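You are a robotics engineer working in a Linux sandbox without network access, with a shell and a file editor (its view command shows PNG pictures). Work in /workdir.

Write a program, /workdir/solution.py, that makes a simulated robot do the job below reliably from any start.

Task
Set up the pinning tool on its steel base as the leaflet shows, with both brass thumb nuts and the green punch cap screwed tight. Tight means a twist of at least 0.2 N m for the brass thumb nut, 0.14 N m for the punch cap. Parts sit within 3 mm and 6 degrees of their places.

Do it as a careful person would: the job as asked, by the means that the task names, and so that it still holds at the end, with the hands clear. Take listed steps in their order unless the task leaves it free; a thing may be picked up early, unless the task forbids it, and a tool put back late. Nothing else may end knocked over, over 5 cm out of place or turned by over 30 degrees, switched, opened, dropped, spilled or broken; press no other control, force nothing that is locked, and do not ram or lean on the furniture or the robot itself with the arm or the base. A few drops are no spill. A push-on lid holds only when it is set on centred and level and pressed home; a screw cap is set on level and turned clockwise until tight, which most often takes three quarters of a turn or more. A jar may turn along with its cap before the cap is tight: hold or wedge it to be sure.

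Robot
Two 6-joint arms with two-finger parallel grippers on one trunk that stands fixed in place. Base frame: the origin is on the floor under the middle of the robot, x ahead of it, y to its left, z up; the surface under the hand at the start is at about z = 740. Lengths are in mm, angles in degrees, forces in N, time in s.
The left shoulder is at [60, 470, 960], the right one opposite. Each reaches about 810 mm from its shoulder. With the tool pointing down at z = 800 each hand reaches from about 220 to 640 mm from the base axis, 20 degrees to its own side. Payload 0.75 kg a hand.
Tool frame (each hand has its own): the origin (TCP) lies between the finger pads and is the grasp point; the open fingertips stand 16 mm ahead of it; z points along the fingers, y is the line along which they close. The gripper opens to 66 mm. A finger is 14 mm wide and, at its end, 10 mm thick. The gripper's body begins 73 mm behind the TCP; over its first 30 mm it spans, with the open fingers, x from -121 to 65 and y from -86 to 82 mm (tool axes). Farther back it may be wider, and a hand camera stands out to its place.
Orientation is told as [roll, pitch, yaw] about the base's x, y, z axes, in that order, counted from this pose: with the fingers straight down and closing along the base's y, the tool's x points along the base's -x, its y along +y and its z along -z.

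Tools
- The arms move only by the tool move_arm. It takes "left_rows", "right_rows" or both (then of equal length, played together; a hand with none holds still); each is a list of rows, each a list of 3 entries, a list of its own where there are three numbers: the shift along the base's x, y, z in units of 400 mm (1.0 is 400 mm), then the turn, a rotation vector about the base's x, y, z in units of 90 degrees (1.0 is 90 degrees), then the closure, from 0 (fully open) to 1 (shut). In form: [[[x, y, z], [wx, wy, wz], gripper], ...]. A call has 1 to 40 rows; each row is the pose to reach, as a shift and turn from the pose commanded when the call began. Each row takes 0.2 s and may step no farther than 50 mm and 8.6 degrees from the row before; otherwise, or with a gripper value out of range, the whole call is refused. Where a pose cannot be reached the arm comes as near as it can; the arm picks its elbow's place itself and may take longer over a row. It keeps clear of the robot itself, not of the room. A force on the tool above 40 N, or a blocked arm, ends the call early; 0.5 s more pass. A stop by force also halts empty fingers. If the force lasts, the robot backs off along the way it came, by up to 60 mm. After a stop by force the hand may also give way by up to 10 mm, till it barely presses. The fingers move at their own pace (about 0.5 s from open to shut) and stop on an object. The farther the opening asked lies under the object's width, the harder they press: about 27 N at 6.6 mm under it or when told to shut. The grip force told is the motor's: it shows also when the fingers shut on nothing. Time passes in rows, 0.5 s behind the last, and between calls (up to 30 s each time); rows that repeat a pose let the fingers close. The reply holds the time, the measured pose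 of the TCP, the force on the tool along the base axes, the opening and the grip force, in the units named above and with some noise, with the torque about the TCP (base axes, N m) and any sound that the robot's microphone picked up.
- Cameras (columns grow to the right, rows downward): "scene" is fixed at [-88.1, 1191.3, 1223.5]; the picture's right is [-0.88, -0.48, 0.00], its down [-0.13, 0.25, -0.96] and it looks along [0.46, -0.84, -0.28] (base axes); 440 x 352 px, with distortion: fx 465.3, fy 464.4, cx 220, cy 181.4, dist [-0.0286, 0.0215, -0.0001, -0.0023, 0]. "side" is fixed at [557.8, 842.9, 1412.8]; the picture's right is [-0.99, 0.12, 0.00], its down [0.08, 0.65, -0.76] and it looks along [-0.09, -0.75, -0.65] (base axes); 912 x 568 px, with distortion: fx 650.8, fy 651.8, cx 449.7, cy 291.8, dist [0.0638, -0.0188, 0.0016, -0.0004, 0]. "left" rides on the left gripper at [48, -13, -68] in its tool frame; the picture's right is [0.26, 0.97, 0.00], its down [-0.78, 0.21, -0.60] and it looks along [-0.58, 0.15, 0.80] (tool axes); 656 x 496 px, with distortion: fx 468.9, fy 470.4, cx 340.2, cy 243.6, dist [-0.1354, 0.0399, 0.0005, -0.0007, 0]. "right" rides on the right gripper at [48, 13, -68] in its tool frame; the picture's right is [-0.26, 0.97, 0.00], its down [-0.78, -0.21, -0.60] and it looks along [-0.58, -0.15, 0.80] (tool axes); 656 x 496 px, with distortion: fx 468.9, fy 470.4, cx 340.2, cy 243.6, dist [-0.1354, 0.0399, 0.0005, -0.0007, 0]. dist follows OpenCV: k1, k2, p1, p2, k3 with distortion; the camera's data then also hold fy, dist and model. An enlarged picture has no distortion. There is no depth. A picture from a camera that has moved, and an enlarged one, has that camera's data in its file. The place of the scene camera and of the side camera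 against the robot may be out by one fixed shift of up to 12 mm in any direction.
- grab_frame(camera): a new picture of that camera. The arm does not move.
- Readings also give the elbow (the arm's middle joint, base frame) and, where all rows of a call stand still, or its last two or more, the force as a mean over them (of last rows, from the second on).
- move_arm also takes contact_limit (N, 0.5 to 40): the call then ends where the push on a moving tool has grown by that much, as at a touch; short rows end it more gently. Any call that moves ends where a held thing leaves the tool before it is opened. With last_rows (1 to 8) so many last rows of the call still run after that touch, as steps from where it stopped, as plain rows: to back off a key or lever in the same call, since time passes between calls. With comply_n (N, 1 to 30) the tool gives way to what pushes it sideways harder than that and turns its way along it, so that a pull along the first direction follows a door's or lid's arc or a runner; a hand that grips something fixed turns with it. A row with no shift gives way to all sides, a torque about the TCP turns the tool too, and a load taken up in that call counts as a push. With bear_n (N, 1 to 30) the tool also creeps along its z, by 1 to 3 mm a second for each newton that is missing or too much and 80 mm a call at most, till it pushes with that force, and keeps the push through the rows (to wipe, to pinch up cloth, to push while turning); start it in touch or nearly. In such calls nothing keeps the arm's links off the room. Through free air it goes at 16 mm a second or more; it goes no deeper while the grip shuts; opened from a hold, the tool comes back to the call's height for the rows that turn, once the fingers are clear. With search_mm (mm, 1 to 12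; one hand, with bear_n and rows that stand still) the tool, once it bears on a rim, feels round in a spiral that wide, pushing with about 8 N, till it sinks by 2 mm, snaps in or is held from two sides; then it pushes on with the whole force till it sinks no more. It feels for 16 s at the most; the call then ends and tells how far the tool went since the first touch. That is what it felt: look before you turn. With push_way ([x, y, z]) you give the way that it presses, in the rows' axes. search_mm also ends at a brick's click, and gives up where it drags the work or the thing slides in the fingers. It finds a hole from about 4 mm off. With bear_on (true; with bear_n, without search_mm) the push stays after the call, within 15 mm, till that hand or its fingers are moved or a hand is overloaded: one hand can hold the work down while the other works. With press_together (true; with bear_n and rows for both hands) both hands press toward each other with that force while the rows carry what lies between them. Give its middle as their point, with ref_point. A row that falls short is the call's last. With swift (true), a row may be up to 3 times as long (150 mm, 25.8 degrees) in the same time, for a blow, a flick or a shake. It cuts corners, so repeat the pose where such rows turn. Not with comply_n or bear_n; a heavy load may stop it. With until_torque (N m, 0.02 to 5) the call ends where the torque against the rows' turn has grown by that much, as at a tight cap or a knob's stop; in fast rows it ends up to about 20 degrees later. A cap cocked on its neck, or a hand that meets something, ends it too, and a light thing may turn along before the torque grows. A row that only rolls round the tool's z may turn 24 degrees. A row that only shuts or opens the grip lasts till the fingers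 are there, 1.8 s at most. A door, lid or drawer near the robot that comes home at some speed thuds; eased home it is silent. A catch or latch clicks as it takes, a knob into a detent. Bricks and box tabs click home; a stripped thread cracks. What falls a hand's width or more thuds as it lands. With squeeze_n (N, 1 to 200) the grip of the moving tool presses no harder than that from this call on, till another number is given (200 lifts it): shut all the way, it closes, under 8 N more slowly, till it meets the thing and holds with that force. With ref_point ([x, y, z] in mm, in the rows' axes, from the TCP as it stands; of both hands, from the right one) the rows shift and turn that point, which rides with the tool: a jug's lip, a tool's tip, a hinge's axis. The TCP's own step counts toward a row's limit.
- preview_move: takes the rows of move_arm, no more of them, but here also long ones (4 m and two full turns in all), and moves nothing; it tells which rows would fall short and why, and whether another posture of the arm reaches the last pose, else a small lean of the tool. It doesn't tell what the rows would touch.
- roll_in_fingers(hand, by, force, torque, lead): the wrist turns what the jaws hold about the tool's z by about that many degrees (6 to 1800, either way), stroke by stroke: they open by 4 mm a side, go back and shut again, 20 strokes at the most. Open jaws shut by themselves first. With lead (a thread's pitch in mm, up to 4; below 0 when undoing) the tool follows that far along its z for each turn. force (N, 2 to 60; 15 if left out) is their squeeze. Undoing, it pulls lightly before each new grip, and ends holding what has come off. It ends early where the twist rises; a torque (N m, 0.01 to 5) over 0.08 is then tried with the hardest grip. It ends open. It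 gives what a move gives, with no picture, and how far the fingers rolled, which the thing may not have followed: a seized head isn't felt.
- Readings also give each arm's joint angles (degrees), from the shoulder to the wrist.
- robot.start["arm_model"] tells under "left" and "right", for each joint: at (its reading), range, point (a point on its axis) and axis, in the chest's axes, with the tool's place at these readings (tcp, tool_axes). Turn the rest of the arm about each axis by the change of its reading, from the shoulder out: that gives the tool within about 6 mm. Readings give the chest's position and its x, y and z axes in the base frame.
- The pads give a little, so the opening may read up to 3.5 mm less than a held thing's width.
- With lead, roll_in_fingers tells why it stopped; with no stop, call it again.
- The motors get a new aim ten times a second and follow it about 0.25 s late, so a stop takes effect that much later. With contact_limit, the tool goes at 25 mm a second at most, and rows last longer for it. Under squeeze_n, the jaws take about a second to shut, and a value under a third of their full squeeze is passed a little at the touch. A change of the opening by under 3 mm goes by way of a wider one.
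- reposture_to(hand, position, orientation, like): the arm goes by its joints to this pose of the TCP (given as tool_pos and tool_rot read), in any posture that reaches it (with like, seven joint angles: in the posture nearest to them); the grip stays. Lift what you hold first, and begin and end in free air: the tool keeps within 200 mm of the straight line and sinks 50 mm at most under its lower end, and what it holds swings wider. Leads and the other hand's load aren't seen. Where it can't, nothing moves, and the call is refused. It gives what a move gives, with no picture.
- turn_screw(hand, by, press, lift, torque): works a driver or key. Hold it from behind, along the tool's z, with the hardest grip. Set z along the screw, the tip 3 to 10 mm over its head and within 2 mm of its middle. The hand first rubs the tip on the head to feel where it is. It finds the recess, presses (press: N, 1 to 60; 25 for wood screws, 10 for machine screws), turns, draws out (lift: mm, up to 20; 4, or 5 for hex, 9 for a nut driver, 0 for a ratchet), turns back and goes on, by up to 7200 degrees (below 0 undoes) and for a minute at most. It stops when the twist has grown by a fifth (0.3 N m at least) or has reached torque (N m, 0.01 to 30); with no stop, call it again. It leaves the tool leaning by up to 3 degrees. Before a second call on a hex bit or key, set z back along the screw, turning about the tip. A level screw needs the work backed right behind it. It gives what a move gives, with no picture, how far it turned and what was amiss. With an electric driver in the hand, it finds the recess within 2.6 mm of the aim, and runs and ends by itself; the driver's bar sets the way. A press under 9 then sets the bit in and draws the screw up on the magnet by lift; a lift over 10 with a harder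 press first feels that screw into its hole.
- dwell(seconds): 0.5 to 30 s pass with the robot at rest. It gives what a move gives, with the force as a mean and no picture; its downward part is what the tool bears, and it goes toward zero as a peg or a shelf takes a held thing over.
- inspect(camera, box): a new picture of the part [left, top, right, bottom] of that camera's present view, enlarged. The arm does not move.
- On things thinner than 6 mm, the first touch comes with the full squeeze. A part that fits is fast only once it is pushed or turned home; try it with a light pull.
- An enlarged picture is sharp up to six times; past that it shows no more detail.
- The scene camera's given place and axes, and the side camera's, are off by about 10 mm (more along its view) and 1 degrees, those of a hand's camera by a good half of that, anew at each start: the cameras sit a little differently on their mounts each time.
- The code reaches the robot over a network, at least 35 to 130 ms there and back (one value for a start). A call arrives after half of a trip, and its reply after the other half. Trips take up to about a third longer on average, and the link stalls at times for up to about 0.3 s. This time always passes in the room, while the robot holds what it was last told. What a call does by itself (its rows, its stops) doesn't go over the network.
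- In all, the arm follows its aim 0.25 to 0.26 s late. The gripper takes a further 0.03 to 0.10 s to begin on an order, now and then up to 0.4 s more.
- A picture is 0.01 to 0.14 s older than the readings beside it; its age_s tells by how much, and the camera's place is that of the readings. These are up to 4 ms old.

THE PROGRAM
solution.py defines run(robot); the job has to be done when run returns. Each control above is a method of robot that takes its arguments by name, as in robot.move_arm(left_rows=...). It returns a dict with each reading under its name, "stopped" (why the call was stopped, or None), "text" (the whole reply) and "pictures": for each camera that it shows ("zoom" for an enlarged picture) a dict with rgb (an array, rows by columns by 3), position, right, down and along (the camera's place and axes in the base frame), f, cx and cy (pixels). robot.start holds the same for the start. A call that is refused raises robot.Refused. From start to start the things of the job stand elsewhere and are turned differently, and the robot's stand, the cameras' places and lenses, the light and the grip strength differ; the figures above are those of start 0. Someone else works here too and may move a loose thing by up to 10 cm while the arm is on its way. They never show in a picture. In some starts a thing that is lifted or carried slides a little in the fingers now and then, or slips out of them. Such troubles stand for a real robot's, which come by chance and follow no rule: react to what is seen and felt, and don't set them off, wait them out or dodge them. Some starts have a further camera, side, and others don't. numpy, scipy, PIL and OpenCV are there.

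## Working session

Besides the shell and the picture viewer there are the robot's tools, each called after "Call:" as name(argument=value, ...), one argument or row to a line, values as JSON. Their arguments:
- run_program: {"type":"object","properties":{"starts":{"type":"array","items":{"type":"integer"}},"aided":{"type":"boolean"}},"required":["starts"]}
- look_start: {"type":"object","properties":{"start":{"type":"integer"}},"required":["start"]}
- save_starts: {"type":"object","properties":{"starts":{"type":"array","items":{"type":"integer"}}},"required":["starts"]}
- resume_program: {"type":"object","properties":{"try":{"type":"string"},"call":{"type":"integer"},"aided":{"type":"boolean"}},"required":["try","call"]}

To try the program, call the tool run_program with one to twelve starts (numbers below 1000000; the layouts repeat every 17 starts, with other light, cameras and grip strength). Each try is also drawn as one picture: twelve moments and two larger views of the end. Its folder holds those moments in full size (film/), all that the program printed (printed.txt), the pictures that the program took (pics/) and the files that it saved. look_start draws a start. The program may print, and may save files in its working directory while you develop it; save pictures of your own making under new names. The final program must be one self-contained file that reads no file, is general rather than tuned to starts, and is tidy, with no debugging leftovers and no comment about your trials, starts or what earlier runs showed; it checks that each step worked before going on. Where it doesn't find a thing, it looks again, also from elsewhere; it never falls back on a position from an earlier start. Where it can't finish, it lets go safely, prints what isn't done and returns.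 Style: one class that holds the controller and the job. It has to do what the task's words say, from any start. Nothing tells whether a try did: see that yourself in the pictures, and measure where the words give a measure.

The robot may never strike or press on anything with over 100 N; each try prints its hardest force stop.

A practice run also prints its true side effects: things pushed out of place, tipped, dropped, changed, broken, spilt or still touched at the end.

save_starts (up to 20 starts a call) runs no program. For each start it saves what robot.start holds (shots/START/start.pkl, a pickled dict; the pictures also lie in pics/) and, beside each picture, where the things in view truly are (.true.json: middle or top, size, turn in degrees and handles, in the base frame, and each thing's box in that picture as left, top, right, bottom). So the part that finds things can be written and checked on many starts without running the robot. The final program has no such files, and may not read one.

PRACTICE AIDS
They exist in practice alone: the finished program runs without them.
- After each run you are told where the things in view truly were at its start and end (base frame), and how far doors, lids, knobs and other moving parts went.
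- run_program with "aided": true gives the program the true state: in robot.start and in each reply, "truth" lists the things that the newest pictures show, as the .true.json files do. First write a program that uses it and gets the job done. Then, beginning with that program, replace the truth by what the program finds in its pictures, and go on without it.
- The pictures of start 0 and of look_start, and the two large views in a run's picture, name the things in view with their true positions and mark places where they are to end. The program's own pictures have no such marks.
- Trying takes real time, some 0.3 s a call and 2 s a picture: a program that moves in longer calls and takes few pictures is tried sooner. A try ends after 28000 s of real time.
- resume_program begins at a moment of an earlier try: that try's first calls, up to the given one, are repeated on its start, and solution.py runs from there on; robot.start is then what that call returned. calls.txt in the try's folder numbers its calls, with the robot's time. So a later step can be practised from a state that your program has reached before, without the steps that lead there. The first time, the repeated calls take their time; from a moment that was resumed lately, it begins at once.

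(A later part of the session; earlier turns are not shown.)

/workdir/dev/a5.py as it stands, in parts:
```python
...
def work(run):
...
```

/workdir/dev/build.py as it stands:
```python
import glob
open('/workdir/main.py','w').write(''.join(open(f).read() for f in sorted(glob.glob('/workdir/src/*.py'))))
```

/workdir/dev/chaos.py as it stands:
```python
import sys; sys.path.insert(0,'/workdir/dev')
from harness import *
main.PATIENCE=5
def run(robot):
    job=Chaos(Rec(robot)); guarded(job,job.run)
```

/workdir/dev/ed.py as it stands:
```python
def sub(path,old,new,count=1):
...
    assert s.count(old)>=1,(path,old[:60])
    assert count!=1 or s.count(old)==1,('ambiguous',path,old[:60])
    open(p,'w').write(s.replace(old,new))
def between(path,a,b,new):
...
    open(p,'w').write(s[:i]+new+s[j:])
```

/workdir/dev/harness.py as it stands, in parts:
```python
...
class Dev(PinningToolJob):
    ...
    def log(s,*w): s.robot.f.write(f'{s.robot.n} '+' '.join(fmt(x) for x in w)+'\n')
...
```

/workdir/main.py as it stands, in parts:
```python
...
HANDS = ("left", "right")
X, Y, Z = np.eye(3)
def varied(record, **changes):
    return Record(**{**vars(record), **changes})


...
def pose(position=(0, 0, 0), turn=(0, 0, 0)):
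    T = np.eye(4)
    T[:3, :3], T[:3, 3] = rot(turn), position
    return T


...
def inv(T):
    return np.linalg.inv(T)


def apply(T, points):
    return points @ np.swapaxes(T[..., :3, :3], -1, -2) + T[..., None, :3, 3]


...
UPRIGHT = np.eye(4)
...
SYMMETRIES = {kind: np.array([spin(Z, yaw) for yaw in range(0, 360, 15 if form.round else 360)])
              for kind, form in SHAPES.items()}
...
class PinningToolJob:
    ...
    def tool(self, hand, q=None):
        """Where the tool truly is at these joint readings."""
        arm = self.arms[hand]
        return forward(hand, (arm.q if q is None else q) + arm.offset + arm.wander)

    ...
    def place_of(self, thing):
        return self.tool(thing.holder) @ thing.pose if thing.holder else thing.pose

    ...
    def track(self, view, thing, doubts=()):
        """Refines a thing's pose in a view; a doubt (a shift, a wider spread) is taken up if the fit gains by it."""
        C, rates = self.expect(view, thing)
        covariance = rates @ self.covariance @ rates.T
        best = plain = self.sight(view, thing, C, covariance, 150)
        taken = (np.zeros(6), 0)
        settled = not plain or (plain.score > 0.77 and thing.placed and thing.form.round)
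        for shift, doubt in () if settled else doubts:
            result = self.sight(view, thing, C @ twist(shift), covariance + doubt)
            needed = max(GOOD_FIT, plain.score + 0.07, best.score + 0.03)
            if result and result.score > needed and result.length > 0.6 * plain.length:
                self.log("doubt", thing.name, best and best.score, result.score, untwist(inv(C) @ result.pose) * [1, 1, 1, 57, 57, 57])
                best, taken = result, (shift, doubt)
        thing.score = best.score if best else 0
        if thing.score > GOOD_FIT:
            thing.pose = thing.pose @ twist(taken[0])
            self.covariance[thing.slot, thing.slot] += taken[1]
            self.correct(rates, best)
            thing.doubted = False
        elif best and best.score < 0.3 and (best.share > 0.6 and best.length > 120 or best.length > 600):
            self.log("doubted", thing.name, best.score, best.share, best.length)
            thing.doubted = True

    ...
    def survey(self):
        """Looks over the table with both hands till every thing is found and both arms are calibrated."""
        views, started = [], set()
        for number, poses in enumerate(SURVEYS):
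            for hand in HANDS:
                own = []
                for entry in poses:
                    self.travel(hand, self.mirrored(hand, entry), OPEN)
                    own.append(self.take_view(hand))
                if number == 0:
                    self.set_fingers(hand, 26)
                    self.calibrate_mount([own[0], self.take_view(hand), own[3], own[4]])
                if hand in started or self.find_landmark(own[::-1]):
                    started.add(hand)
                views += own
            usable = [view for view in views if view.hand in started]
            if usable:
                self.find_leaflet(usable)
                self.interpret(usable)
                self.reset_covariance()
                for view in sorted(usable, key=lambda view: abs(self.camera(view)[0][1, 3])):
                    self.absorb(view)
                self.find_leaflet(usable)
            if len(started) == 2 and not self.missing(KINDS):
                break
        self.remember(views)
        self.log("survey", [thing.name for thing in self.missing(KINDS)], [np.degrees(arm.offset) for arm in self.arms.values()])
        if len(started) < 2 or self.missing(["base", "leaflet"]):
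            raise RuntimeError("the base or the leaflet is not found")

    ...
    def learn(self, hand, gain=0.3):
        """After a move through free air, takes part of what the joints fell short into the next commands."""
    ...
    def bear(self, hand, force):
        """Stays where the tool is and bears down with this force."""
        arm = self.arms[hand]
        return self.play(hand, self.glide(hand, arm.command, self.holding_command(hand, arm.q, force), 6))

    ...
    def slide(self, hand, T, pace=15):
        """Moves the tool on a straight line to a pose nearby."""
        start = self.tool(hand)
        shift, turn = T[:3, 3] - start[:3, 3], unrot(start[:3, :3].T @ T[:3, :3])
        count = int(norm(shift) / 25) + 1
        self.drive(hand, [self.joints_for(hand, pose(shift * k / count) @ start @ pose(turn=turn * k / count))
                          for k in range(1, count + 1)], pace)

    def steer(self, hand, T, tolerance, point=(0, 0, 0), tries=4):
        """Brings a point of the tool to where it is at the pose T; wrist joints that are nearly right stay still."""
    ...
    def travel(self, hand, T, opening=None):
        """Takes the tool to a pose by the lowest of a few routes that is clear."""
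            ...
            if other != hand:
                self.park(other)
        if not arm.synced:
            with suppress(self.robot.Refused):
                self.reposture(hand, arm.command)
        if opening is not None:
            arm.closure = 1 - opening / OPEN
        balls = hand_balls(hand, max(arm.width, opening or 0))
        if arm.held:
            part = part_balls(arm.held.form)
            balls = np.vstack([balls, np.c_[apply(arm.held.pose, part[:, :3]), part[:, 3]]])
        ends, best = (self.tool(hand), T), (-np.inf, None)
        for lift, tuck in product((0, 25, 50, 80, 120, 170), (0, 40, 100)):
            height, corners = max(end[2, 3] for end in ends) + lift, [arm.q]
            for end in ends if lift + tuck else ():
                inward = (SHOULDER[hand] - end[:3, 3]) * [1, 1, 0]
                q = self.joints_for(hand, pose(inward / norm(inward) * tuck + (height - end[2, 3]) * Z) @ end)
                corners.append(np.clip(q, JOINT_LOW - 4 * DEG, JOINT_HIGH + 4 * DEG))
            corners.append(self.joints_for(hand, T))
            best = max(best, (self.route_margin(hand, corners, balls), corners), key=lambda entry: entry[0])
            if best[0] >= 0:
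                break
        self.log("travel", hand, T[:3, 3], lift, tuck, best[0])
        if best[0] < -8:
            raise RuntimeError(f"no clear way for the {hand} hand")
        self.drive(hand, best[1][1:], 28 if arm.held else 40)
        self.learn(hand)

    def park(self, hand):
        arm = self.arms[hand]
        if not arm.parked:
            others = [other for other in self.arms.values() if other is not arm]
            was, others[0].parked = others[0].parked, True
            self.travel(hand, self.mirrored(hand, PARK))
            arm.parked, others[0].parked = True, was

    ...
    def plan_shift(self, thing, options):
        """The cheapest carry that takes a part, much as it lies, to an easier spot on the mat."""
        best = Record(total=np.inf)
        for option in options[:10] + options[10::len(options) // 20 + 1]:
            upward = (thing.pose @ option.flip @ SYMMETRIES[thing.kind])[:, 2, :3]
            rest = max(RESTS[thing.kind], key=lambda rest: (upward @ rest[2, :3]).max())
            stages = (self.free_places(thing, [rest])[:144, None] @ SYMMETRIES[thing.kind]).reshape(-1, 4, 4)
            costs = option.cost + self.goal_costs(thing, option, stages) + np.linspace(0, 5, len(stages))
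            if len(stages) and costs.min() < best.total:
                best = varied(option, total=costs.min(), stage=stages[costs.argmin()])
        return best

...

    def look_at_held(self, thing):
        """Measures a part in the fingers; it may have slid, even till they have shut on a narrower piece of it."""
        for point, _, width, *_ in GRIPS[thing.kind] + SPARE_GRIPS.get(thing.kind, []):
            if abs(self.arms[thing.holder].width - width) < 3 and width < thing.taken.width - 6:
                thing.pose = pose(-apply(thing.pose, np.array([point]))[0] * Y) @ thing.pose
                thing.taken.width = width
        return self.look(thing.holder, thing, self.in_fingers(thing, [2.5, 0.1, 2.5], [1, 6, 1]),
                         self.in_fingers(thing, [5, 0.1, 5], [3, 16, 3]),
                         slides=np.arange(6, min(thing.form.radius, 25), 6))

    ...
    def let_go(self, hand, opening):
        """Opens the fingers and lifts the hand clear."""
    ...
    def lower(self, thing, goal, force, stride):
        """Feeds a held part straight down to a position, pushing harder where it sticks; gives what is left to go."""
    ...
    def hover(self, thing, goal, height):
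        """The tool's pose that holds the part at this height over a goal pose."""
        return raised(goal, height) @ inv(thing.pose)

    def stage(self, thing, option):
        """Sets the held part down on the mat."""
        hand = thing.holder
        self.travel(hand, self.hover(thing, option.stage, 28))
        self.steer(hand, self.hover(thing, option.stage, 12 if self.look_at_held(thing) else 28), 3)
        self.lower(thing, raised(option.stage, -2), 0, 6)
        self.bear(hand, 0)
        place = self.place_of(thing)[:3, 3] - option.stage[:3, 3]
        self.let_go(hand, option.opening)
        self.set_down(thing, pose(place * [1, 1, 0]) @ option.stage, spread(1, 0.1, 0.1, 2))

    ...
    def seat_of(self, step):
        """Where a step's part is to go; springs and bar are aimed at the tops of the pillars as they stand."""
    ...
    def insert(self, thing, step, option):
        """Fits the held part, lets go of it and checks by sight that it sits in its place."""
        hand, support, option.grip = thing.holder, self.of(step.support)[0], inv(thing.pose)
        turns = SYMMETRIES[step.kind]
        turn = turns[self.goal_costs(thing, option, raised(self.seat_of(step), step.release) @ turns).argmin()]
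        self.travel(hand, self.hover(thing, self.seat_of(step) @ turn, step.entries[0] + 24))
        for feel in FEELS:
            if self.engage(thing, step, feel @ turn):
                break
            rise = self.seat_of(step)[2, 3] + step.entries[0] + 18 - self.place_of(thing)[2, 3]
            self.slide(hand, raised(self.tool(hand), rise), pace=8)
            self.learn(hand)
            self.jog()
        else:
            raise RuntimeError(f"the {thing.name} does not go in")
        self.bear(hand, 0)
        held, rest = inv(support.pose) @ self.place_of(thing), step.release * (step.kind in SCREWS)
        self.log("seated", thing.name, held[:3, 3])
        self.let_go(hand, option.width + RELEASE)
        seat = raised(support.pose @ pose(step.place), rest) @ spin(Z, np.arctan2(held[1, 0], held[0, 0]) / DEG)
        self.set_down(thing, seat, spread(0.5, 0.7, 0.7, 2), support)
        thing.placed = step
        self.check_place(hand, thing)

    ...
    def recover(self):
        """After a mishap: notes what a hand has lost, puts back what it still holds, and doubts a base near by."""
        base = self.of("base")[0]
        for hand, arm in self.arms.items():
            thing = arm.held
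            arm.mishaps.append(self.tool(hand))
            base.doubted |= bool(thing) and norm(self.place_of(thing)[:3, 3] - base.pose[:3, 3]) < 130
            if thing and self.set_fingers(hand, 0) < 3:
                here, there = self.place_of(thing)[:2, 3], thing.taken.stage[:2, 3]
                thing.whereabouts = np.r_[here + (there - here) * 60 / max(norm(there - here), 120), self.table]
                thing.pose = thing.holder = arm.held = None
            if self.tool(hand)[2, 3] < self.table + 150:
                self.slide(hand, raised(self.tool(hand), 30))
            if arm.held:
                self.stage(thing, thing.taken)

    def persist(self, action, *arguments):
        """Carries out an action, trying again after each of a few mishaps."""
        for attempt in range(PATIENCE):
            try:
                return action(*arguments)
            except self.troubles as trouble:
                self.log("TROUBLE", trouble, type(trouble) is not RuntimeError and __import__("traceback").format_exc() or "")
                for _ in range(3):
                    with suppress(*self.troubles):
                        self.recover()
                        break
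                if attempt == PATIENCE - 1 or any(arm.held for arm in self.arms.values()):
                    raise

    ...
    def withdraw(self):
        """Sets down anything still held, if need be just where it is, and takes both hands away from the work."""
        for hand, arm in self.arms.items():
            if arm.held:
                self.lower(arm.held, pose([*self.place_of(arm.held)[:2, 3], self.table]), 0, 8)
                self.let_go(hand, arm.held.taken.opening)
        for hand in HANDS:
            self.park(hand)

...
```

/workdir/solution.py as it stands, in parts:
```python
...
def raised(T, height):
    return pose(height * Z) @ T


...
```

```bash
cd /workdir/dev; cat ed.py; cat > e40.py <<'E'
from ed import *
sub('d_job','result.length > 0.6 * plain.length','result.share > 0.6 * plain.share')
sub('h_work','''    def look_at_held(self, thing):''','''    def room_to_slide(self, thing):
        """How far a held part can sink before it leaves the fingers."""
        top = apply(self.place_of(thing), thing.form.edges[:, :3])[:, 2].max()
        return top - apply(self.tool(thing.holder), 16 * Z[None])[0, 2]

    def look_at_held(self, thing):''')
sub('h_work','slides=np.arange(6, min(thing.form.radius, 25), 6))','slides=np.arange(6, self.room_to_slide(thing) + 3, 6))')
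sub('h_work','''        hand = thing.holder
        self.travel(hand, self.hover(thing, option.stage, 28))
        self.steer(hand, self.hover(thing, option.stage, 12 if self.look_at_held(thing) else 28), 3)
''','''        hand, height = thing.holder, max(28, self.room_to_slide(thing) + 6)
        self.travel(hand, self.hover(thing, option.stage, height))
        if self.look_at_held(thing):
            self.slide(hand, self.hover(thing, option.stage, 12))
            self.learn(hand)
            self.steer(hand, self.hover(thing, option.stage, 12), 3)
''')
sub('h_work','''        self.travel(hand, self.hover(thing, self.seat_of(step) @ turn, step.entries[0] + 24))
''','''        height = step.entries[0] + max(24, self.room_to_slide(thing))
        self.travel(hand, self.hover(thing, self.seat_of(step) @ turn, height))
''')
sub('h_work','''            if arm.held:
                self.stage(thing, thing.taken)
''','''            if arm.held:
                self.look_at_held(thing)
                option = self.plan_shift(thing, [varied(thing.taken, flip=UPRIGHT, grip=inv(thing.pose))])
                self.stage(thing, option if np.isfinite(option.total) else thing.taken)

    def let_down(self):
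        """Lowers what a hand still holds, just where it is, till it touches, and lets go of it."""
        for hand, arm in self.arms.items():
            thing = arm.held
            if thing:
                self.lower(thing, pose([*self.place_of(thing)[:2, 3], self.table - 20]), 0, 6)
                self.bear(hand, 0)
                thing.doubted = True
                self.let_go(hand, thing.taken.opening)
''')
sub('h_work','''puts back what it still holds''','''sets down what it still holds''')
sub('h_work','''                for _ in range(3):
                    with suppress(*self.troubles):
                        self.recover()
                        break
''','''                for remedy in (self.recover, self.recover, self.let_down, self.let_down):
                    with suppress(*self.troubles):
                        remedy()
                        break
''')
between('h_work','''        """Sets down anything still held, if need be just where it is''','''        for hand in HANDS:
            self.park(hand)''','''        """Sets down anything still held and takes both hands away from the work."""
        self.let_down()
''')
sub('g_plan','upward = (thing.pose @ option.flip @ SYMMETRIES','upward = (self.place_of(thing) @ option.flip @ SYMMETRIES')
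E
python3 e40.py; cd ..; python3 dev/build.py; grep -n "def withdraw" -A8 main.py
```

```text
def sub(path,old,new,count=1):
    p='/workdir/src/'+path.replace('.py','')+'.py'; s=open(p).read()
    assert s.count(old)>=1,(path,old[:60])
    assert count!=1 or s.count(old)==1,('ambiguous',path,old[:60])
    open(p,'w').write(s.replace(old,new))
def between(path,a,b,new):
    p='/workdir/src/'+path.replace('.py','')+'.py'; s=open(p).read(); i=s.index(a); j=s.index(b,i+1) if b else len(s)
    open(p,'w').write(s[:i]+new+s[j:])
1995:    def withdraw(self):
1996-        """Sets down anything still held and takes both hands away from the work."""
1997-        self.let_down()
1998-        for hand in HANDS:
1999-            self.park(hand)
2000-
2001-    def run(self):
2002-        steps = list(STEPS)
2003-        try:
```

```bash
cd /workdir/dev; cat >> harness.py <<'E'

class Chaos2(Chaos):
    """each part meets one trouble: a drop, a failed insertion, a slide, or being unseen"""
    def __init__(s,robot):
        super().__init__(robot); s.fate={t.name:s.rng.choice(['drop','back','slide','unseen','letdown'],p=[.58,.14,.1,.1,.08]) for t in s.things}
        s.dropped={n for n,f in s.fate.items() if f!='drop'}; s.shove=False; s.blind=0; s.norecover=0
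    def insert(s,thing,step,option):
        f=s.fate[thing.name]; s.fate[thing.name]=None
        if f=='slide':
            d=s.rng.uniform(.3,.95)*min(s.room_to_slide(thing),30)*.8; s.log('CHAOS slide',thing.name,d)
            thing.pose=inv(s.tool(thing.holder))@raised(s.place_of(thing),d)
        s.now=f
        return super().insert(thing,step,option)
    now=None
    def engage(s,thing,step,turn):
        f,s.now=s.now,None
        if f in('back','unseen'):
            s.log('CHAOS',f,thing.name); s.blind=2*(f=='unseen'); raise RuntimeError('fake '+f)
        if f=='letdown': s.log('CHAOS',f,thing.name); s.norecover=1; raise RuntimeError('fake '+f)
        return super().engage(thing,step,turn)
    def stage(s,thing,option):
        if s.norecover==1:
            s.norecover=2; s.travel(thing.holder,s.hover(thing,option.stage,40)); raise RuntimeError('fake stage')
        return super().stage(thing,option)
    def recover(s):
        if s.norecover==2: s.norecover=0; raise RuntimeError('fake recover')
        try: return super().recover()
        except Exception as e: s.log('RECOVERFAIL',e,traceback.format_exc() if type(e) is not RuntimeError else ''); raise
    def look_at_held(s,thing):
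        if s.blind: s.blind-=1; return False
        return super().look_at_held(thing)
E
sed 's/Chaos(/Chaos2(/' chaos.py > chaos2.py; cat chaos2.py; cat sum.sh lg.sh; cd ..; cp dev/chaos2.py solution.py; python3 -c "
import sys; sys.path.insert(0,'dev'); import harness"
```

```text
import sys; sys.path.insert(0,'/workdir/dev')
from harness import *
main.PATIENCE=5
def run(robot):
    job=Chaos2(Rec(robot)); guarded(job,job.run)
#!/bin/bash
# sum.sh RUN : troubles and searches
for d in /workdir/runs/$1_start*; do echo "== $(basename $d) $(grep CHECKPOINT $d/log.txt | tail -1 | cut -d' ' -f1,3-)"; grep "TROUBLE\|GAVEUP\|SHOVE\|unsure\|Traceback\|TEXT\|SEARCH.*None${2:+\|$2}" $d/log.txt | grep -v "fake drop\|stopped in row\|the twist\|torque" | sed -e 's/np.float64//g; s/[()]//g; s/\.0,/,/g; s/  */ /g; s/array//g' | cut -c1-${W:-140} | head -${N:-16}; done
#!/bin/bash
# lg.sh run [from] [to] [exclude regex]
grep -v "travel${4:+\|$4}" /workdir/runs/$1/log.txt | awk -v a=${2:-0} -v b=${3:-99999} '$1>=a && $1<=b' | sed -e "s/\.0\([],]\)/\1/g" -e 's/  */ /g' -e "s/[(']//g" -e "s/)//g" | cut -c1-${W:-220}
```

Call:
run_program(
  starts=[70,71,72,73,74,75,76,77,78,79,80,81],
  aided=true,
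)

```text
start 70: the program ran to its end; ended at 3786 s after 1145 calls; force stops 0; side effects: none; picture: runs/029_start70/film.png
truly, at the start (base frame, mm): tool base middle [426.0, 0.0, 768.0], turned -90.0 degrees; nest block middle [355.0, -211.0, 746.0], turned 99.0 degrees; anvil bush middle [342.0, -13.0, 752.0], turned -1.0 degrees; strap clamp middle [371.0, -322.0, 744.0], turned 94.0 degrees; guide pillar middle [576.0, 268.0, 788.0], turned -90.0 degrees; die spring middle [350.0, 269.0, 760.0], turned 87.0 degrees; strap clamp middle [486.0, -341.0, 744.0], turned 81.0 degrees; guide pillar middle [576.0, 152.0, 788.0], turned -90.0 degrees; die spring middle [506.0, 200.0, 760.0], turned 165.0 degrees; top bar middle [495.0, -200.0, 752.0], turned 94.0 degrees; punch middle [329.0, 88.0, 746.0], turned -71.0 degrees; brass thumb nut middle [596.0, 48.0, 747.0], turned -119.0 degrees; brass thumb nut middle [397.0, 264.0, 747.0], turned 164.0 degrees; punch cap middle [522.0, -44.0, 757.0], turned 44.0 degrees; white plug middle [462.0, -409.0, 746.0], turned -180.0 degrees; green plug middle [495.0, -421.0, 746.0], turned 0.0 degrees
truly, at the end (base frame, mm): tool base middle [426.0, 0.0, 768.0], turned -90.0 degrees; nest block middle [423.0, 0.0, 766.0], turned -90.0 degrees; anvil bush middle [440.0, 1.0, 772.0], turned 14.0 degrees; strap clamp middle [403.0, -56.0, 776.0], turned -90.0 degrees; guide pillar middle [448.0, -68.0, 788.0], turned -25.0 degrees; die spring middle [448.0, -68.0, 780.0], turned -114.0 degrees; strap clamp middle [405.0, 56.0, 776.0], turned 90.0 degrees; guide pillar middle [448.0, 68.0, 788.0], turned 1.0 degrees; die spring middle [448.0, 68.0, 780.0], turned 157.0 degrees; top bar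 middle [449.0, 0.0, 812.0], turned -90.0 degrees; punch middle [96.0, 129.0, 52.0], turned 96.0 degrees; brass thumb nut middle [404.0, -56.0, 796.0], turned -177.0 degrees; brass thumb nut middle [404.0, 56.0, 796.0], turned 87.0 degrees; punch cap middle [441.0, 0.0, 837.0], turned 59.0 degrees; yellow plug middle [355.0, -409.0, 746.0], turned 0.0 degrees; blue plug middle [390.0, -421.0, 746.0], turned 0.0 degrees
truly, parts that move: brown mailer right inner wall turns from 90 (shut) to 0 (open) degrees: 0 at the start, 0 to 0 on the way, 0 at the end; brown mailer right outer wall turns from 90 (shut) to 0 (open) degrees: -0 at the start, -0 to -0 on the way, -0 at the end; brown mailer right back ear turns from 90 (shut) to 0 (open) degrees: 0 at the start, 0 to 0 on the way, 0 at the end
GAVEUP the punch is not found

start 71: the program ran to its end; ended at 1407 s after 732 calls; force stops 0; side effects: none; picture: runs/029_start71/film.png
truly, at the start (base frame, mm): tool base middle [412.0, 84.0, 768.0], turned 176.0 degrees; nest block middle [313.0, -189.0, 746.0], turned 111.0 degrees; anvil bush middle [438.0, 431.0, 752.0], turned -71.0 degrees; strap clamp middle [282.0, -7.0, 744.0], turned -93.0 degrees; guide pillar middle [476.0, 368.0, 788.0], turned -90.0 degrees; die spring middle [411.0, 279.0, 760.0], turned -170.0 degrees; strap clamp middle [434.0, -81.0, 744.0], turned -135.0 degrees; guide pillar middle [476.0, 252.0, 788.0], turned -90.0 degrees; die spring middle [276.0, 128.0, 760.0], turned -156.0 degrees; top bar middle [467.0, -193.0, 752.0], turned 16.0 degrees; punch middle [319.0, 357.0, 746.0], turned -1.0 degrees; brass thumb nut middle [282.0, 267.0, 747.0], turned -79.0 degrees; brass thumb nut middle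 [339.0, 208.0, 747.0], turned -178.0 degrees; punch cap middle [631.0, 400.0, 757.0], turned 64.0 degrees; white plug middle [362.0, -309.0, 746.0], turned -180.0 degrees; yellow plug middle [255.0, -309.0, 746.0], turned 0.0 degrees
truly, at the end (base frame, mm): tool base middle [412.0, 84.0, 768.0], turned 176.0 degrees; nest block middle [412.0, 87.0, 766.0], turned 176.0 degrees; anvil bush middle [411.0, 69.0, 772.0], turned -165.0 degrees; strap clamp middle [470.0, 102.0, 776.0], turned 176.0 degrees; guide pillar middle [344.0, 66.0, 788.0], turned 113.0 degrees; die spring middle [479.0, 56.0, 780.0], turned 142.0 degrees; strap clamp middle [357.0, 110.0, 776.0], turned -3.0 degrees; guide pillar middle [479.0, 57.0, 788.0], turned -127.0 degrees; die spring middle [343.0, 67.0, 780.0], turned 79.0 degrees; top bar middle [412.0, 61.0, 812.0], turned 176.0 degrees; punch middle [413.0, 69.0, 812.0], turned -39.0 degrees; brass thumb nut middle [357.0, 109.0, 796.0], turned -100.0 degrees; brass thumb nut middle [469.0, 102.0, 796.0], turned -88.0 degrees; punch cap middle [413.0, 69.0, 837.0], turned -3.0 degrees; red plug middle [325.0, -333.0, 746.0], turned 0.0 degrees; blue plug middle [290.0, -321.0, 746.0], turned 0.0 degrees
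truly, parts that move: brown mailer right inner wall turns from 90 (shut) to 0 (open) degrees: 0 at the start, 0 to 0 on the way, 0 at the end

start 72: the program ran to its end; ended at 1082 s after 502 calls; force stops 0; side effects: none; picture: runs/029_start72/film.png
truly, at the start (base frame, mm): tool base middle [361.0, 10.0, 768.0], turned 170.0 degrees; nest block middle [333.0, -172.0, 746.0], turned -60.0 degrees; anvil bush middle [346.0, 326.0, 752.0], turned -137.0 degrees; strap clamp middle [611.0, -182.0, 744.0], turned -71.0 degrees; guide pillar middle [526.0, 368.0, 788.0], turned -90.0 degrees; die spring middle [562.0, 258.0, 760.0], turned 161.0 degrees; strap clamp middle [508.0, -118.0, 744.0], turned -12.0 degrees; guide pillar middle [526.0, 252.0, 788.0], turned -90.0 degrees; die spring middle [411.0, 427.0, 760.0], turned -89.0 degrees; top bar middle [515.0, 59.0, 752.0], turned -74.0 degrees; punch middle [397.0, 175.0, 746.0], turned 29.0 degrees; brass thumb nut middle [508.0, 177.0, 747.0], turned 0.0 degrees; brass thumb nut middle [293.0, 196.0, 747.0], turned 36.0 degrees; punch cap middle [713.0, 358.0, 757.0], turned -77.0 degrees; white plug middle [412.0, -309.0, 746.0], turned -180.0 degrees; blue plug middle [340.0, -321.0, 746.0], turned 0.0 degrees
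truly, at the end (base frame, mm): tool base middle [361.0, 10.0, 768.0], turned 170.0 degrees; nest block middle [362.0, 13.0, 766.0], turned 170.0 degrees; anvil bush middle [359.0, -4.0, 772.0], turned -179.0 degrees; strap clamp middle [309.0, 42.0, 776.0], turned -6.0 degrees; guide pillar middle [424.0, -24.0, 787.0], turned -146.0 degrees; die spring middle [562.0, 258.0, 760.0], turned 161.0 degrees; strap clamp middle [420.0, 22.0, 776.0], turned 170.0 degrees; guide pillar middle [453.0, 286.0, 782.0], turned -90.0 degrees; die spring middle [411.0, 427.0, 760.0], turned -89.0 degrees; top bar middle [515.0, 59.0, 752.0], turned -74.0 degrees; punch middle [397.0, 175.0, 746.0], turned 29.0 degrees; brass thumb nut middle [420.0, 22.0, 796.0], turned 80.0 degrees; brass thumb nut middle [310.0, 42.0, 796.0], turned 9.0 degrees; punch cap middle [713.0, 358.0, 757.0], turned -77.0 degrees; red plug middle [375.0, -333.0, 746.0], turned 0.0 degrees; blue plug middle [340.0, -321.0, 746.0], turned 0.0 degrees
GAVEUP the fingers did not close on the pillar 2
Stopped: the fingers did not close on the pillar 2. Not done: pillar, spring, spring, bar, punch, cap.

start 73: the program ran to its end; ended at 1365 s after 464 calls; force stops 0; side effects: none; picture: runs/029_start73/film.png
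truly, at the start (base frame, mm): tool base middle [427.0, 36.0, 768.0], turned -101.0 degrees; nest block middle [565.0, 26.0, 746.0], turned -144.0 degrees; anvil bush middle [483.0, 354.0, 752.0], turned 57.0 degrees; strap clamp middle [473.0, -106.0, 744.0], turned -38.0 degrees; guide pillar middle [576.0, 418.0, 788.0], turned -90.0 degrees; die spring middle [509.0, 239.0, 760.0], turned 73.0 degrees; strap clamp middle [330.0, 145.0, 744.0], turned 95.0 degrees; guide pillar middle [576.0, 302.0, 788.0], turned -90.0 degrees; die spring middle [443.0, 496.0, 760.0], turned 116.0 degrees; top bar middle [621.0, -167.0, 752.0], turned -158.0 degrees; punch middle [376.0, 212.0, 746.0], turned 160.0 degrees; brass thumb nut middle [330.0, 300.0, 747.0], turned 120.0 degrees; brass thumb nut middle [433.0, 236.0, 747.0], turned -5.0 degrees; punch cap middle [388.0, 355.0, 757.0], turned -176.0 degrees; yellow plug middle [355.0, -259.0, 746.0], turned 0.0 degrees; blue plug middle [390.0, -271.0, 746.0], turned 0.0 degrees
truly, at the end (base frame, mm): tool base middle [427.0, 36.0, 768.0], turned -101.0 degrees; nest block middle [424.0, 36.0, 766.0], turned -101.0 degrees; anvil bush middle [483.0, 354.0, 752.0], turned 57.0 degrees; strap clamp middle [473.0, -106.0, 744.0], turned -38.0 degrees; guide pillar middle [576.0, 418.0, 788.0], turned -90.0 degrees; die spring middle [509.0, 239.0, 760.0], turned 73.0 degrees; strap clamp middle [330.0, 145.0, 744.0], turned 95.0 degrees; guide pillar middle [576.0, 302.0, 788.0], turned -90.0 degrees; die spring middle [443.0, 496.0, 760.0], turned 116.0 degrees; top bar middle [621.0, -167.0, 752.0], turned -158.0 degrees; punch middle [376.0, 212.0, 746.0], turned 160.0 degrees; brass thumb nut middle [330.0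, 300.0, 747.0], turned 120.0 degrees; brass thumb nut middle [433.0, 236.0, 747.0], turned -5.0 degrees; punch cap middle [388.0, 355.0, 757.0], turned -176.0 degrees; blue plug middle [390.0, -271.0, 746.0], turned 0.0 degrees; yellow plug middle [355.0, -259.0, 746.0], turned 0.0 degrees
GAVEUP the nest is not found
Stopped: the nest is not found. Not done: nest, bush, clamp, clamp, nut, nut, pillar, pillar, spring, spring, bar, punch, cap.

start 74: the program ran to its end; ended at 1262 s after 771 calls; force stops 1, the hardest at 40 N; side effects: none; picture: runs/029_start74/film.png
truly, at the start (base frame, mm): tool base middle [383.0, 181.0, 768.0], turned -92.0 degrees; nest block middle [415.0, 9.0, 746.0], turned 71.0 degrees; anvil bush middle [266.0, 223.0, 752.0], turned 118.0 degrees; strap clamp middle [526.0, -175.0, 744.0], turned -92.0 degrees; guide pillar middle [526.0, 418.0, 788.0], turned -90.0 degrees; die spring middle [344.0, 333.0, 760.0], turned -2.0 degrees; strap clamp middle [338.0, 36.0, 744.0], turned 92.0 degrees; guide pillar middle [526.0, 302.0, 788.0], turned -90.0 degrees; die spring middle [536.0, 486.0, 760.0], turned -131.0 degrees; top bar middle [515.0, -4.0, 752.0], turned 102.0 degrees; punch middle [314.0, 412.0, 746.0], turned 145.0 degrees; brass thumb nut middle [427.0, 463.0, 747.0], turned 132.0 degrees; brass thumb nut middle [399.0, 342.0, 747.0], turned 145.0 degrees; punch cap middle [460.0, 347.0, 757.0], turned 21.0 degrees; leaflet middle [683.0, 158.0, 873.0], turned -93.0 degrees; yellow plug middle [305.0, -259.0, 746.0], turned 0.0 degrees
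truly, at the end (base frame, mm): tool base middle [383.0, 181.0, 768.0], turned -92.0 degrees; nest block middle [380.0, 181.0, 766.0], turned -92.0 degrees; anvil bush middle [397.0, 180.0, 772.0], turned 175.0 degrees; strap clamp middle [359.0, 126.0, 776.0], turned -92.0 degrees; guide pillar middle [402.0, 112.0, 788.0], turned -92.0 degrees; die spring middle [402.0, 112.0, 780.0], turned 57.0 degrees; strap clamp middle [363.0, 238.0, 776.0], turned 88.0 degrees; guide pillar middle [407.0, 248.0, 788.0], turned -58.0 degrees; die spring middle [407.0, 248.0, 780.0], turned -131.0 degrees; top bar middle [404.0, 181.0, 812.0], turned -92.0 degrees; punch middle [396.0, 181.0, 812.0], turned -73.0 degrees; brass thumb nut middle [359.0, 126.0, 796.0], turned 40.0 degrees; brass thumb nut middle [362.0, 238.0, 796.0], turned -142.0 degrees; punch cap middle [396.0, 181.0, 837.0], turned -126.0 degrees; jack board middle [235.0, 785.0, 748.0], turned -98.0 degrees; red plug middle [375.0, -283.0, 746.0], turned 0.0 degrees

start 75: the program ran to its end; ended at 2176 s after 949 calls; force stops 0; side effects: none; picture: runs/029_start75/film.png
truly, at the start (base frame, mm): tool base middle [511.0, 83.0, 768.0], turned -92.0 degrees; nest block middle [518.0, -252.0, 746.0], turned -45.0 degrees; anvil bush middle [420.0, 181.0, 752.0], turned 127.0 degrees; strap clamp middle [396.0, -73.0, 744.0], turned -39.0 degrees; guide pillar middle [626.0, 318.0, 788.0], turned -90.0 degrees; die spring middle [540.0, 289.0, 760.0], turned -101.0 degrees; strap clamp middle [421.0, -201.0, 744.0], turned -77.0 degrees; guide pillar middle [626.0, 202.0, 788.0], turned -90.0 degrees; die spring middle [548.0, 217.0, 760.0], turned -143.0 degrees;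 top bar middle [551.0, -148.0, 752.0], turned 174.0 degrees; punch middle [768.0, 359.0, 746.0], turned -121.0 degrees; brass thumb nut middle [635.0, -37.0, 747.0], turned 57.0 degrees; brass thumb nut middle [493.0, 218.0, 747.0], turned 177.0 degrees; punch cap middle [610.0, 27.0, 757.0], turned 71.0 degrees; jack board middle [335.0, 685.0, 748.0], turned -98.0 degrees; brown mailer right inner wall middle [355.0, 806.0, 741.0], turned to 0.0 degrees (shut 90.0, open 0.0)
truly, at the end (base frame, mm): tool base middle [512.0, 83.0, 768.0], turned -92.0 degrees; nest block middle [509.0, 83.0, 766.0], turned -92.0 degrees; anvil bush middle [526.0, 82.0, 772.0], turned 80.0 degrees; strap clamp middle [491.0, 140.0, 776.0], turned -94.0 degrees; guide pillar middle [537.0, 152.0, 788.0], turned -80.0 degrees; die spring middle [532.0, 14.0, 780.0], turned -176.0 degrees; strap clamp middle [488.0, 27.0, 776.0], turned 88.0 degrees; guide pillar middle [532.0, 15.0, 787.0], turned -125.0 degrees; die spring middle [537.0, 151.0, 780.0], turned -132.0 degrees; top bar middle [576.0, 85.0, 781.0], turned -50.0 degrees; punch middle [768.0, 359.0, 746.0], turned -121.0 degrees; brass thumb nut middle [488.0, 28.0, 796.0], turned 67.0 degrees; brass thumb nut middle [491.0, 140.0, 796.0], turned 85.0 degrees; punch cap middle [85.0, 142.0, 61.0], turned 52.0 degrees; yellow plug middle [405.0, -359.0, 746.0], turned 0.0 degrees; blue plug middle [440.0, -371.0, 746.0], turned 0.0 degrees
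truly, parts that move: brown mailer right inner wall turns from 90 (shut) to 0 (open) degrees: 0 at the start, 0 to 0 on the way, 0 at the end
GAVEUP the bar is not where it was
Stopped: the bar is not where it was. Not done: bar, punch, cap.

start 76: the program ran to its end; ended at 1307 s after 692 calls; force stops 0; side effects: none; picture: runs/029_start76/film.png
truly, at the start (base frame, mm): tool base middle [386.0, 78.0, 768.0], turned -18.0 degrees; nest block middle [339.0, -87.0, 746.0], turned 57.0 degrees; anvil bush middle [379.0, 206.0, 752.0], turned 51.0 degrees; strap clamp middle [526.0, 62.0, 744.0], turned -180.0 degrees; guide pillar middle [526.0, 368.0, 788.0], turned -90.0 degrees; die spring middle [410.0, 345.0, 760.0], turned -32.0 degrees; strap clamp middle [380.0, -188.0, 744.0], turned -124.0 degrees; guide pillar middle [526.0, 252.0, 788.0], turned -90.0 degrees; die spring middle [463.0, 337.0, 760.0], turned 147.0 degrees; top bar middle [496.0, -184.0, 752.0], turned -108.0 degrees; punch middle [337.0, 337.0, 746.0], turned -82.0 degrees; brass thumb nut middle [307.0, 195.0, 747.0], turned -157.0 degrees; brass thumb nut middle [438.0, 226.0, 747.0], turned -74.0 degrees; punch cap middle [377.0, 268.0, 757.0], turned 179.0 degrees; yellow plug middle [305.0, -309.0, 746.0], turned 0.0 degrees; blue plug middle [340.0, -321.0, 746.0], turned 0.0 degrees
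truly, at the end (base frame, mm): tool base middle [386.0, 78.0, 768.0], turned -18.0 degrees; nest block middle [386.0, 75.0, 766.0], turned -18.0 degrees; anvil bush middle [391.0, 91.0, 772.0], turned 9.0 degrees; strap clamp middle [327.0, 74.0, 776.0], turned -18.0 degrees; guide pillar middle [458.0, 77.0, 787.0], turned 73.0 degrees; die spring middle [458.0, 77.0, 780.0], turned 67.0 degrees; strap clamp middle [433.0, 39.0, 776.0], turned -19.0 degrees; guide pillar middle [329.0, 120.0, 788.0], turned -123.0 degrees; die spring middle [329.0, 120.0, 780.0], turned -109.0 degrees; top bar middle [393.0, 98.0, 812.0], turned -18.0 degrees; punch middle [391.0, 91.0, 812.0], turned -42.0 degrees; brass thumb nut middle [326.0, 74.0, 796.0], turned 168.0 degrees; brass thumb nut middle [433.0, 39.0, 796.0], turned -48.0 degrees; punch cap middle [390.0, 91.0, 837.0], turned 139.0 degrees; red plug middle [375.0, -333.0, 746.0], turned 0.0 degrees; blue plug middle [340.0, -321.0, 746.0], turned 0.0 degrees

start 77: the program ran to its end; ended at 1454 s after 734 calls; force stops 0; side effects: none; picture: runs/029_start77/film.png
truly, at the start (base frame, mm): tool base middle [450.0, 126.0, 768.0], turned -86.0 degrees; nest block middle [398.0, -57.0, 746.0], turned 90.0 degrees; anvil bush middle [347.0, 192.0, 752.0], turned 128.0 degrees; strap clamp middle [384.0, -242.0, 744.0], turned 8.0 degrees; guide pillar middle [576.0, 368.0, 788.0], turned -90.0 degrees; die spring middle [461.0, 296.0, 760.0], turned -178.0 degrees; strap clamp middle [362.0, 40.0, 744.0], turned -88.0 degrees; guide pillar middle [576.0, 252.0, 788.0], turned -90.0 degrees; die spring middle [417.0, 279.0, 760.0], turned 107.0 degrees; top bar middle [550.0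, -72.0, 752.0], turned -179.0 degrees; punch middle [533.0, 429.0, 746.0], turned -92.0 degrees; brass thumb nut middle [561.0, 127.0, 747.0], turned -102.0 degrees; brass thumb nut middle [422.0, 339.0, 747.0], turned -85.0 degrees; punch cap middle [325.0, -28.0, 757.0], turned 126.0 degrees; yellow plug middle [355.0, -309.0, 746.0], turned 0.0 degrees; blue plug middle [390.0, -321.0, 746.0], turned 0.0 degrees
truly, at the end (base frame, mm): tool base middle [450.0, 126.0, 768.0], turned -86.0 degrees; nest block middle [447.0, 127.0, 766.0], turned -86.0 degrees; anvil bush middle [464.0, 128.0, 772.0], turned 87.0 degrees; strap clamp middle [432.0, 69.0, 776.0], turned -85.0 degrees; guide pillar middle [468.0, 195.0, 788.0], turned -97.0 degrees; die spring middle [477.0, 60.0, 780.0], turned 10.0 degrees; strap clamp middle [424.0, 181.0, 776.0], turned -85.0 degrees; guide pillar middle [477.0, 60.0, 788.0], turned -120.0 degrees; die spring middle [468.0, 196.0, 780.0], turned -114.0 degrees; top bar middle [472.0, 127.0, 812.0], turned -86.0 degrees; punch middle [464.0, 127.0, 812.0], turned 149.0 degrees; brass thumb nut middle [432.0, 69.0, 796.0], turned -127.0 degrees; brass thumb nut middle [424.0, 181.0, 796.0], turned 145.0 degrees; punch cap middle [464.0, 126.0, 837.0], turned 131.0 degrees; blue plug middle [390.0, -321.0, 746.0], turned 0.0 degrees; yellow plug middle [357.0, -309.0, 746.0], turned 15.0 degrees

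start 78: the program ran to its end; ended at 1333 s after 716 calls; force stops 0; side effects: none; picture: runs/029_start78/film.png
truly, at the start (base frame, mm): tool base middle [367.0, 96.0, 768.0], turned -100.0 degrees; nest block middle [437.0, -180.0, 746.0], turned -75.0 degrees; anvil bush middle [515.0, 262.0, 752.0], turned 161.0 degrees; strap clamp middle [357.0, -240.0, 744.0], turned -116.0 degrees; guide pillar middle [576.0, 318.0, 788.0], turned -90.0 degrees; die spring middle [520.0, 393.0, 760.0], turned -169.0 degrees; strap clamp middle [391.0, -85.0, 744.0], turned -1.0 degrees; guide pillar middle [576.0, 202.0, 788.0], turned -90.0 degrees; die spring middle [466.0, 131.0, 760.0], turned -145.0 degrees; top bar middle [532.0, -42.0, 752.0], turned 84.0 degrees; punch middle [454.0, 273.0, 746.0], turned 90.0 degrees; brass thumb nut middle [541.0, 106.0, 747.0], turned -120.0 degrees; brass thumb nut middle [488.0, 203.0, 747.0], turned 175.0 degrees; punch cap middle [343.0, 347.0, 757.0], turned 14.0 degrees; yellow plug middle [355.0, -359.0, 746.0], turned 0.0 degrees; blue plug middle [390.0, -371.0, 746.0], turned 0.0 degrees
truly, at the end (base frame, mm): tool base middle [367.0, 96.0, 768.0], turned -100.0 degrees; nest block middle [364.0, 96.0, 766.0], turned -100.0 degrees; anvil bush middle [380.0, 93.0, 772.0], turned -164.0 degrees; strap clamp middle [355.0, 155.0, 776.0], turned 79.0 degrees; guide pillar middle [401.0, 160.0, 788.0], turned -178.0 degrees; die spring middle [401.0, 159.0, 780.0], turned 17.0 degrees; strap clamp middle [335.0, 44.0, 776.0], turned 80.0 degrees; guide pillar middle [378.0, 26.0, 788.0], turned -94.0 degrees; die spring middle [378.0, 25.0, 780.0], turned 160.0 degrees; top bar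 middle [390.0, 93.0, 812.0], turned -100.0 degrees; punch middle [382.0, 94.0, 812.0], turned -66.0 degrees; brass thumb nut middle [336.0, 45.0, 796.0], turned 171.0 degrees; brass thumb nut middle [355.0, 155.0, 796.0], turned 46.0 degrees; punch cap middle [382.0, 94.0, 837.0], turned -130.0 degrees; yellow plug middle [355.0, -359.0, 746.0], turned 0.0 degrees; blue plug middle [390.0, -371.0, 746.0], turned 0.0 degrees
truly, parts that move: brown mailer right inner wall turns from 90 (shut) to 0 (open) degrees: 0 at the start, 0 to 0 on the way, 0 at the end

start 79: the program ran to its end; ended at 1476 s after 765 calls; force stops 0; side effects: none; picture: runs/029_start79/film.png
truly, at the start (base frame, mm): tool base middle [385.0, 136.0, 768.0], turned -78.0 degrees; nest block middle [413.0, -121.0, 746.0], turned -125.0 degrees; anvil bush middle [359.0, 293.0, 752.0], turned 13.0 degrees; strap clamp middle [357.0, -13.0, 744.0], turned 48.0 degrees; guide pillar middle [526.0, 368.0, 788.0], turned -90.0 degrees; die spring middle [293.0, 310.0, 760.0], turned 66.0 degrees; strap clamp middle [440.0, -2.0, 744.0], turned -150.0 degrees; guide pillar middle [526.0, 252.0, 788.0], turned -90.0 degrees; die spring middle [432.0, 416.0, 760.0], turned 37.0 degrees; top bar middle [568.0, -237.0, 752.0], turned 6.0 degrees; punch middle [277.0, 161.0, 746.0], turned -27.0 degrees; brass thumb nut middle [591.0, 398.0, 747.0], turned -161.0 degrees; brass thumb nut middle [659.0, -141.0, 747.0], turned 6.0 degrees; punch cap middle [428.0, 350.0, 757.0], turned 74.0 degrees; yellow plug middle [305.0, -309.0, 746.0], turned 0.0 degrees; blue plug middle [340.0, -321.0, 746.0], turned 0.0 degrees
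truly, at the end (base frame, mm): tool base middle [385.0, 136.0, 768.0], turned -79.0 degrees; nest block middle [382.0, 135.0, 766.0], turned -78.0 degrees; anvil bush middle [398.0, 139.0, 772.0], turned -69.0 degrees; strap clamp middle [352.0, 186.0, 776.0], turned -79.0 degrees; guide pillar middle [419.0, 73.0, 788.0], turned 131.0 degrees; die spring middle [419.0, 73.0, 780.0], turned -97.0 degrees; strap clamp middle [375.0, 77.0, 776.0], turned -78.0 degrees; guide pillar middle [392.0, 206.0, 788.0], turned -35.0 degrees; die spring middle [392.0, 206.0, 780.0], turned 44.0 degrees; top bar middle [405.0, 139.0, 812.0], turned -79.0 degrees; punch middle [398.0, 137.0, 812.0], turned -41.0 degrees; brass thumb nut middle [352.0, 186.0, 796.0], turned -96.0 degrees; brass thumb nut middle [375.0, 77.0, 796.0], turned -62.0 degrees; punch cap middle [398.0, 137.0, 837.0], turned -51.0 degrees; jack board middle [235.0, 735.0, 748.0], turned -98.0 degrees; red plug middle [375.0, -333.0, 746.0], turned 0.0 degrees

start 80: the program ran to its end; ended at 2349 s after 998 calls; force stops 0; side effects: tool nut1 on the floor; picture: runs/029_start80/film.png
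truly, at the start (base frame, mm): tool base middle [376.0, 272.0, 768.0], turned 169.0 degrees; nest block middle [302.0, 80.0, 746.0], turned 79.0 degrees; anvil bush middle [399.0, 513.0, 752.0], turned -140.0 degrees; strap clamp middle [405.0, -173.0, 744.0], turned 146.0 degrees; guide pillar middle [526.0, 418.0, 788.0], turned -90.0 degrees; die spring middle [446.0, 446.0, 760.0], turned -84.0 degrees; strap clamp middle [558.0, -137.0, 744.0], turned 10.0 degrees; guide pillar middle [526.0, 302.0, 788.0], turned -90.0 degrees; die spring middle [412.0, 45.0, 760.0], turned 100.0 degrees; top bar middle [504.0, -3.0, 752.0], turned 82.0 degrees; punch middle [424.0, 392.0, 746.0], turned 95.0 degrees; brass thumb nut middle [405.0, 103.0, 747.0], turned 55.0 degrees; brass thumb nut middle [413.0, -93.0, 747.0], turned 116.0 degrees; punch cap middle [372.0, 172.0, 757.0], turned 87.0 degrees; yellow plug middle [305.0, -259.0, 746.0], turned 0.0 degrees; blue plug middle [340.0, -271.0, 746.0], turned 0.0 degrees
truly, at the end (base frame, mm): tool base middle [376.0, 272.0, 768.0], turned 169.0 degrees; nest block middle [376.0, 275.0, 766.0], turned 169.0 degrees; anvil bush middle [373.0, 258.0, 772.0], turned -104.0 degrees; strap clamp middle [325.0, 304.0, 776.0], turned -11.0 degrees; guide pillar middle [305.0, 263.0, 788.0], turned -85.0 degrees; die spring middle [439.0, 238.0, 780.0], turned -50.0 degrees; strap clamp middle [435.0, 284.0, 776.0], turned 169.0 degrees; guide pillar middle [439.0, 238.0, 788.0], turned -39.0 degrees; die spring middle [305.0, 262.0, 780.0], turned 162.0 degrees; top bar middle [372.0, 251.0, 812.0], turned 169.0 degrees; punch middle [373.0, 259.0, 812.0], turned -164.0 degrees; brass thumb nut middle [435.0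, 283.0, 796.0], turned 166.0 degrees; brass thumb nut middle [-993.0, -747.0, 7.0], turned 152.0 degrees; punch cap middle [373.0, 259.0, 837.0], turned -126.0 degrees; jack board middle [235.0, 785.0, 748.0], turned -98.0 degrees; red plug middle [375.0, -283.0, 746.0], turned 0.0 degrees
GAVEUP the nut is not found

start 81: the program ran to its end; ended at 1181 s after 514 calls; force stops 0; side effects: none; picture: runs/029_start81/film.png
truly, at the start (base frame, mm): tool base middle [406.0, 29.0, 768.0], turned -94.0 degrees; nest block middle [342.0, -271.0, 746.0], turned 147.0 degrees; anvil bush middle [548.0, -20.0, 752.0], turned -52.0 degrees; strap clamp middle [381.0, -123.0, 744.0], turned -112.0 degrees; guide pillar middle [526.0, 268.0, 788.0], turned -90.0 degrees; die spring middle [462.0, 174.0, 760.0], turned -9.0 degrees; strap clamp middle [622.0, -238.0, 744.0], turned -7.0 degrees; guide pillar middle [526.0, 152.0, 788.0], turned -90.0 degrees; die spring middle [554.0, 37.0, 760.0], turned 89.0 degrees; top bar middle [504.0, -184.0, 752.0], turned 101.0 degrees; punch middle [374.0, 259.0, 746.0], turned -170.0 degrees; brass thumb nut middle [303.0, 34.0, 747.0], turned 93.0 degrees; brass thumb nut middle [368.0, 188.0, 747.0], turned -155.0 degrees; punch cap middle [454.0, 260.0, 757.0], turned -33.0 degrees; yellow plug middle [305.0, -409.0, 746.0], turned 0.0 degrees; white plug middle [412.0, -409.0, 746.0], turned -180.0 degrees
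truly, at the end (base frame, mm): tool base middle [406.0, 29.0, 768.0], turned -94.0 degrees; nest block middle [403.0, 29.0, 766.0], turned -94.0 degrees; anvil bush middle [419.0, 28.0, 772.0], turned -128.0 degrees; strap clamp middle [381.0, -25.0, 776.0], turned -94.0 degrees; guide pillar middle [432.0, 96.0, 787.0], turned 146.0 degrees; die spring middle [462.0, 174.0, 760.0], turned -9.0 degrees; strap clamp middle [387.0, 87.0, 776.0], turned 87.0 degrees; guide pillar middle [485.0, 166.0, 746.0], turned -179.0 degrees; die spring middle [554.0, 37.0, 760.0], turned 89.0 degrees; top bar middle [504.0, -184.0, 752.0], turned 101.0 degrees; punch middle [374.0, 259.0, 746.0], turned -170.0 degrees; brass thumb nut middle [380.0, -25.0, 796.0], turned 89.0 degrees; brass thumb nut middle [388.0, 87.0, 796.0], turned -138.0 degrees; punch cap middle [454.0, 260.0, 757.0], turned -33.0 degrees; blue plug middle [340.0, -421.0, 746.0], turned 0.0 degrees; yellow plug middle [305.0, -409.0, 746.0], turned 0.0 degrees
truly, parts that move: brown mailer right inner wall turns from 90 (shut) to 0 (open) degrees: 0 at the start, 0 to 0 on the way, 0 at the end; brown mailer right wall top turns from 90 (shut) to 0 (open) degrees: 0 at the start, 0 to 0 on the way, 0 at the end
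GAVEUP the pillar 2 is out of reach
Stopped: the pillar 2 is out of reach. Not done: pillar, spring, spring, bar, punch, cap.
```

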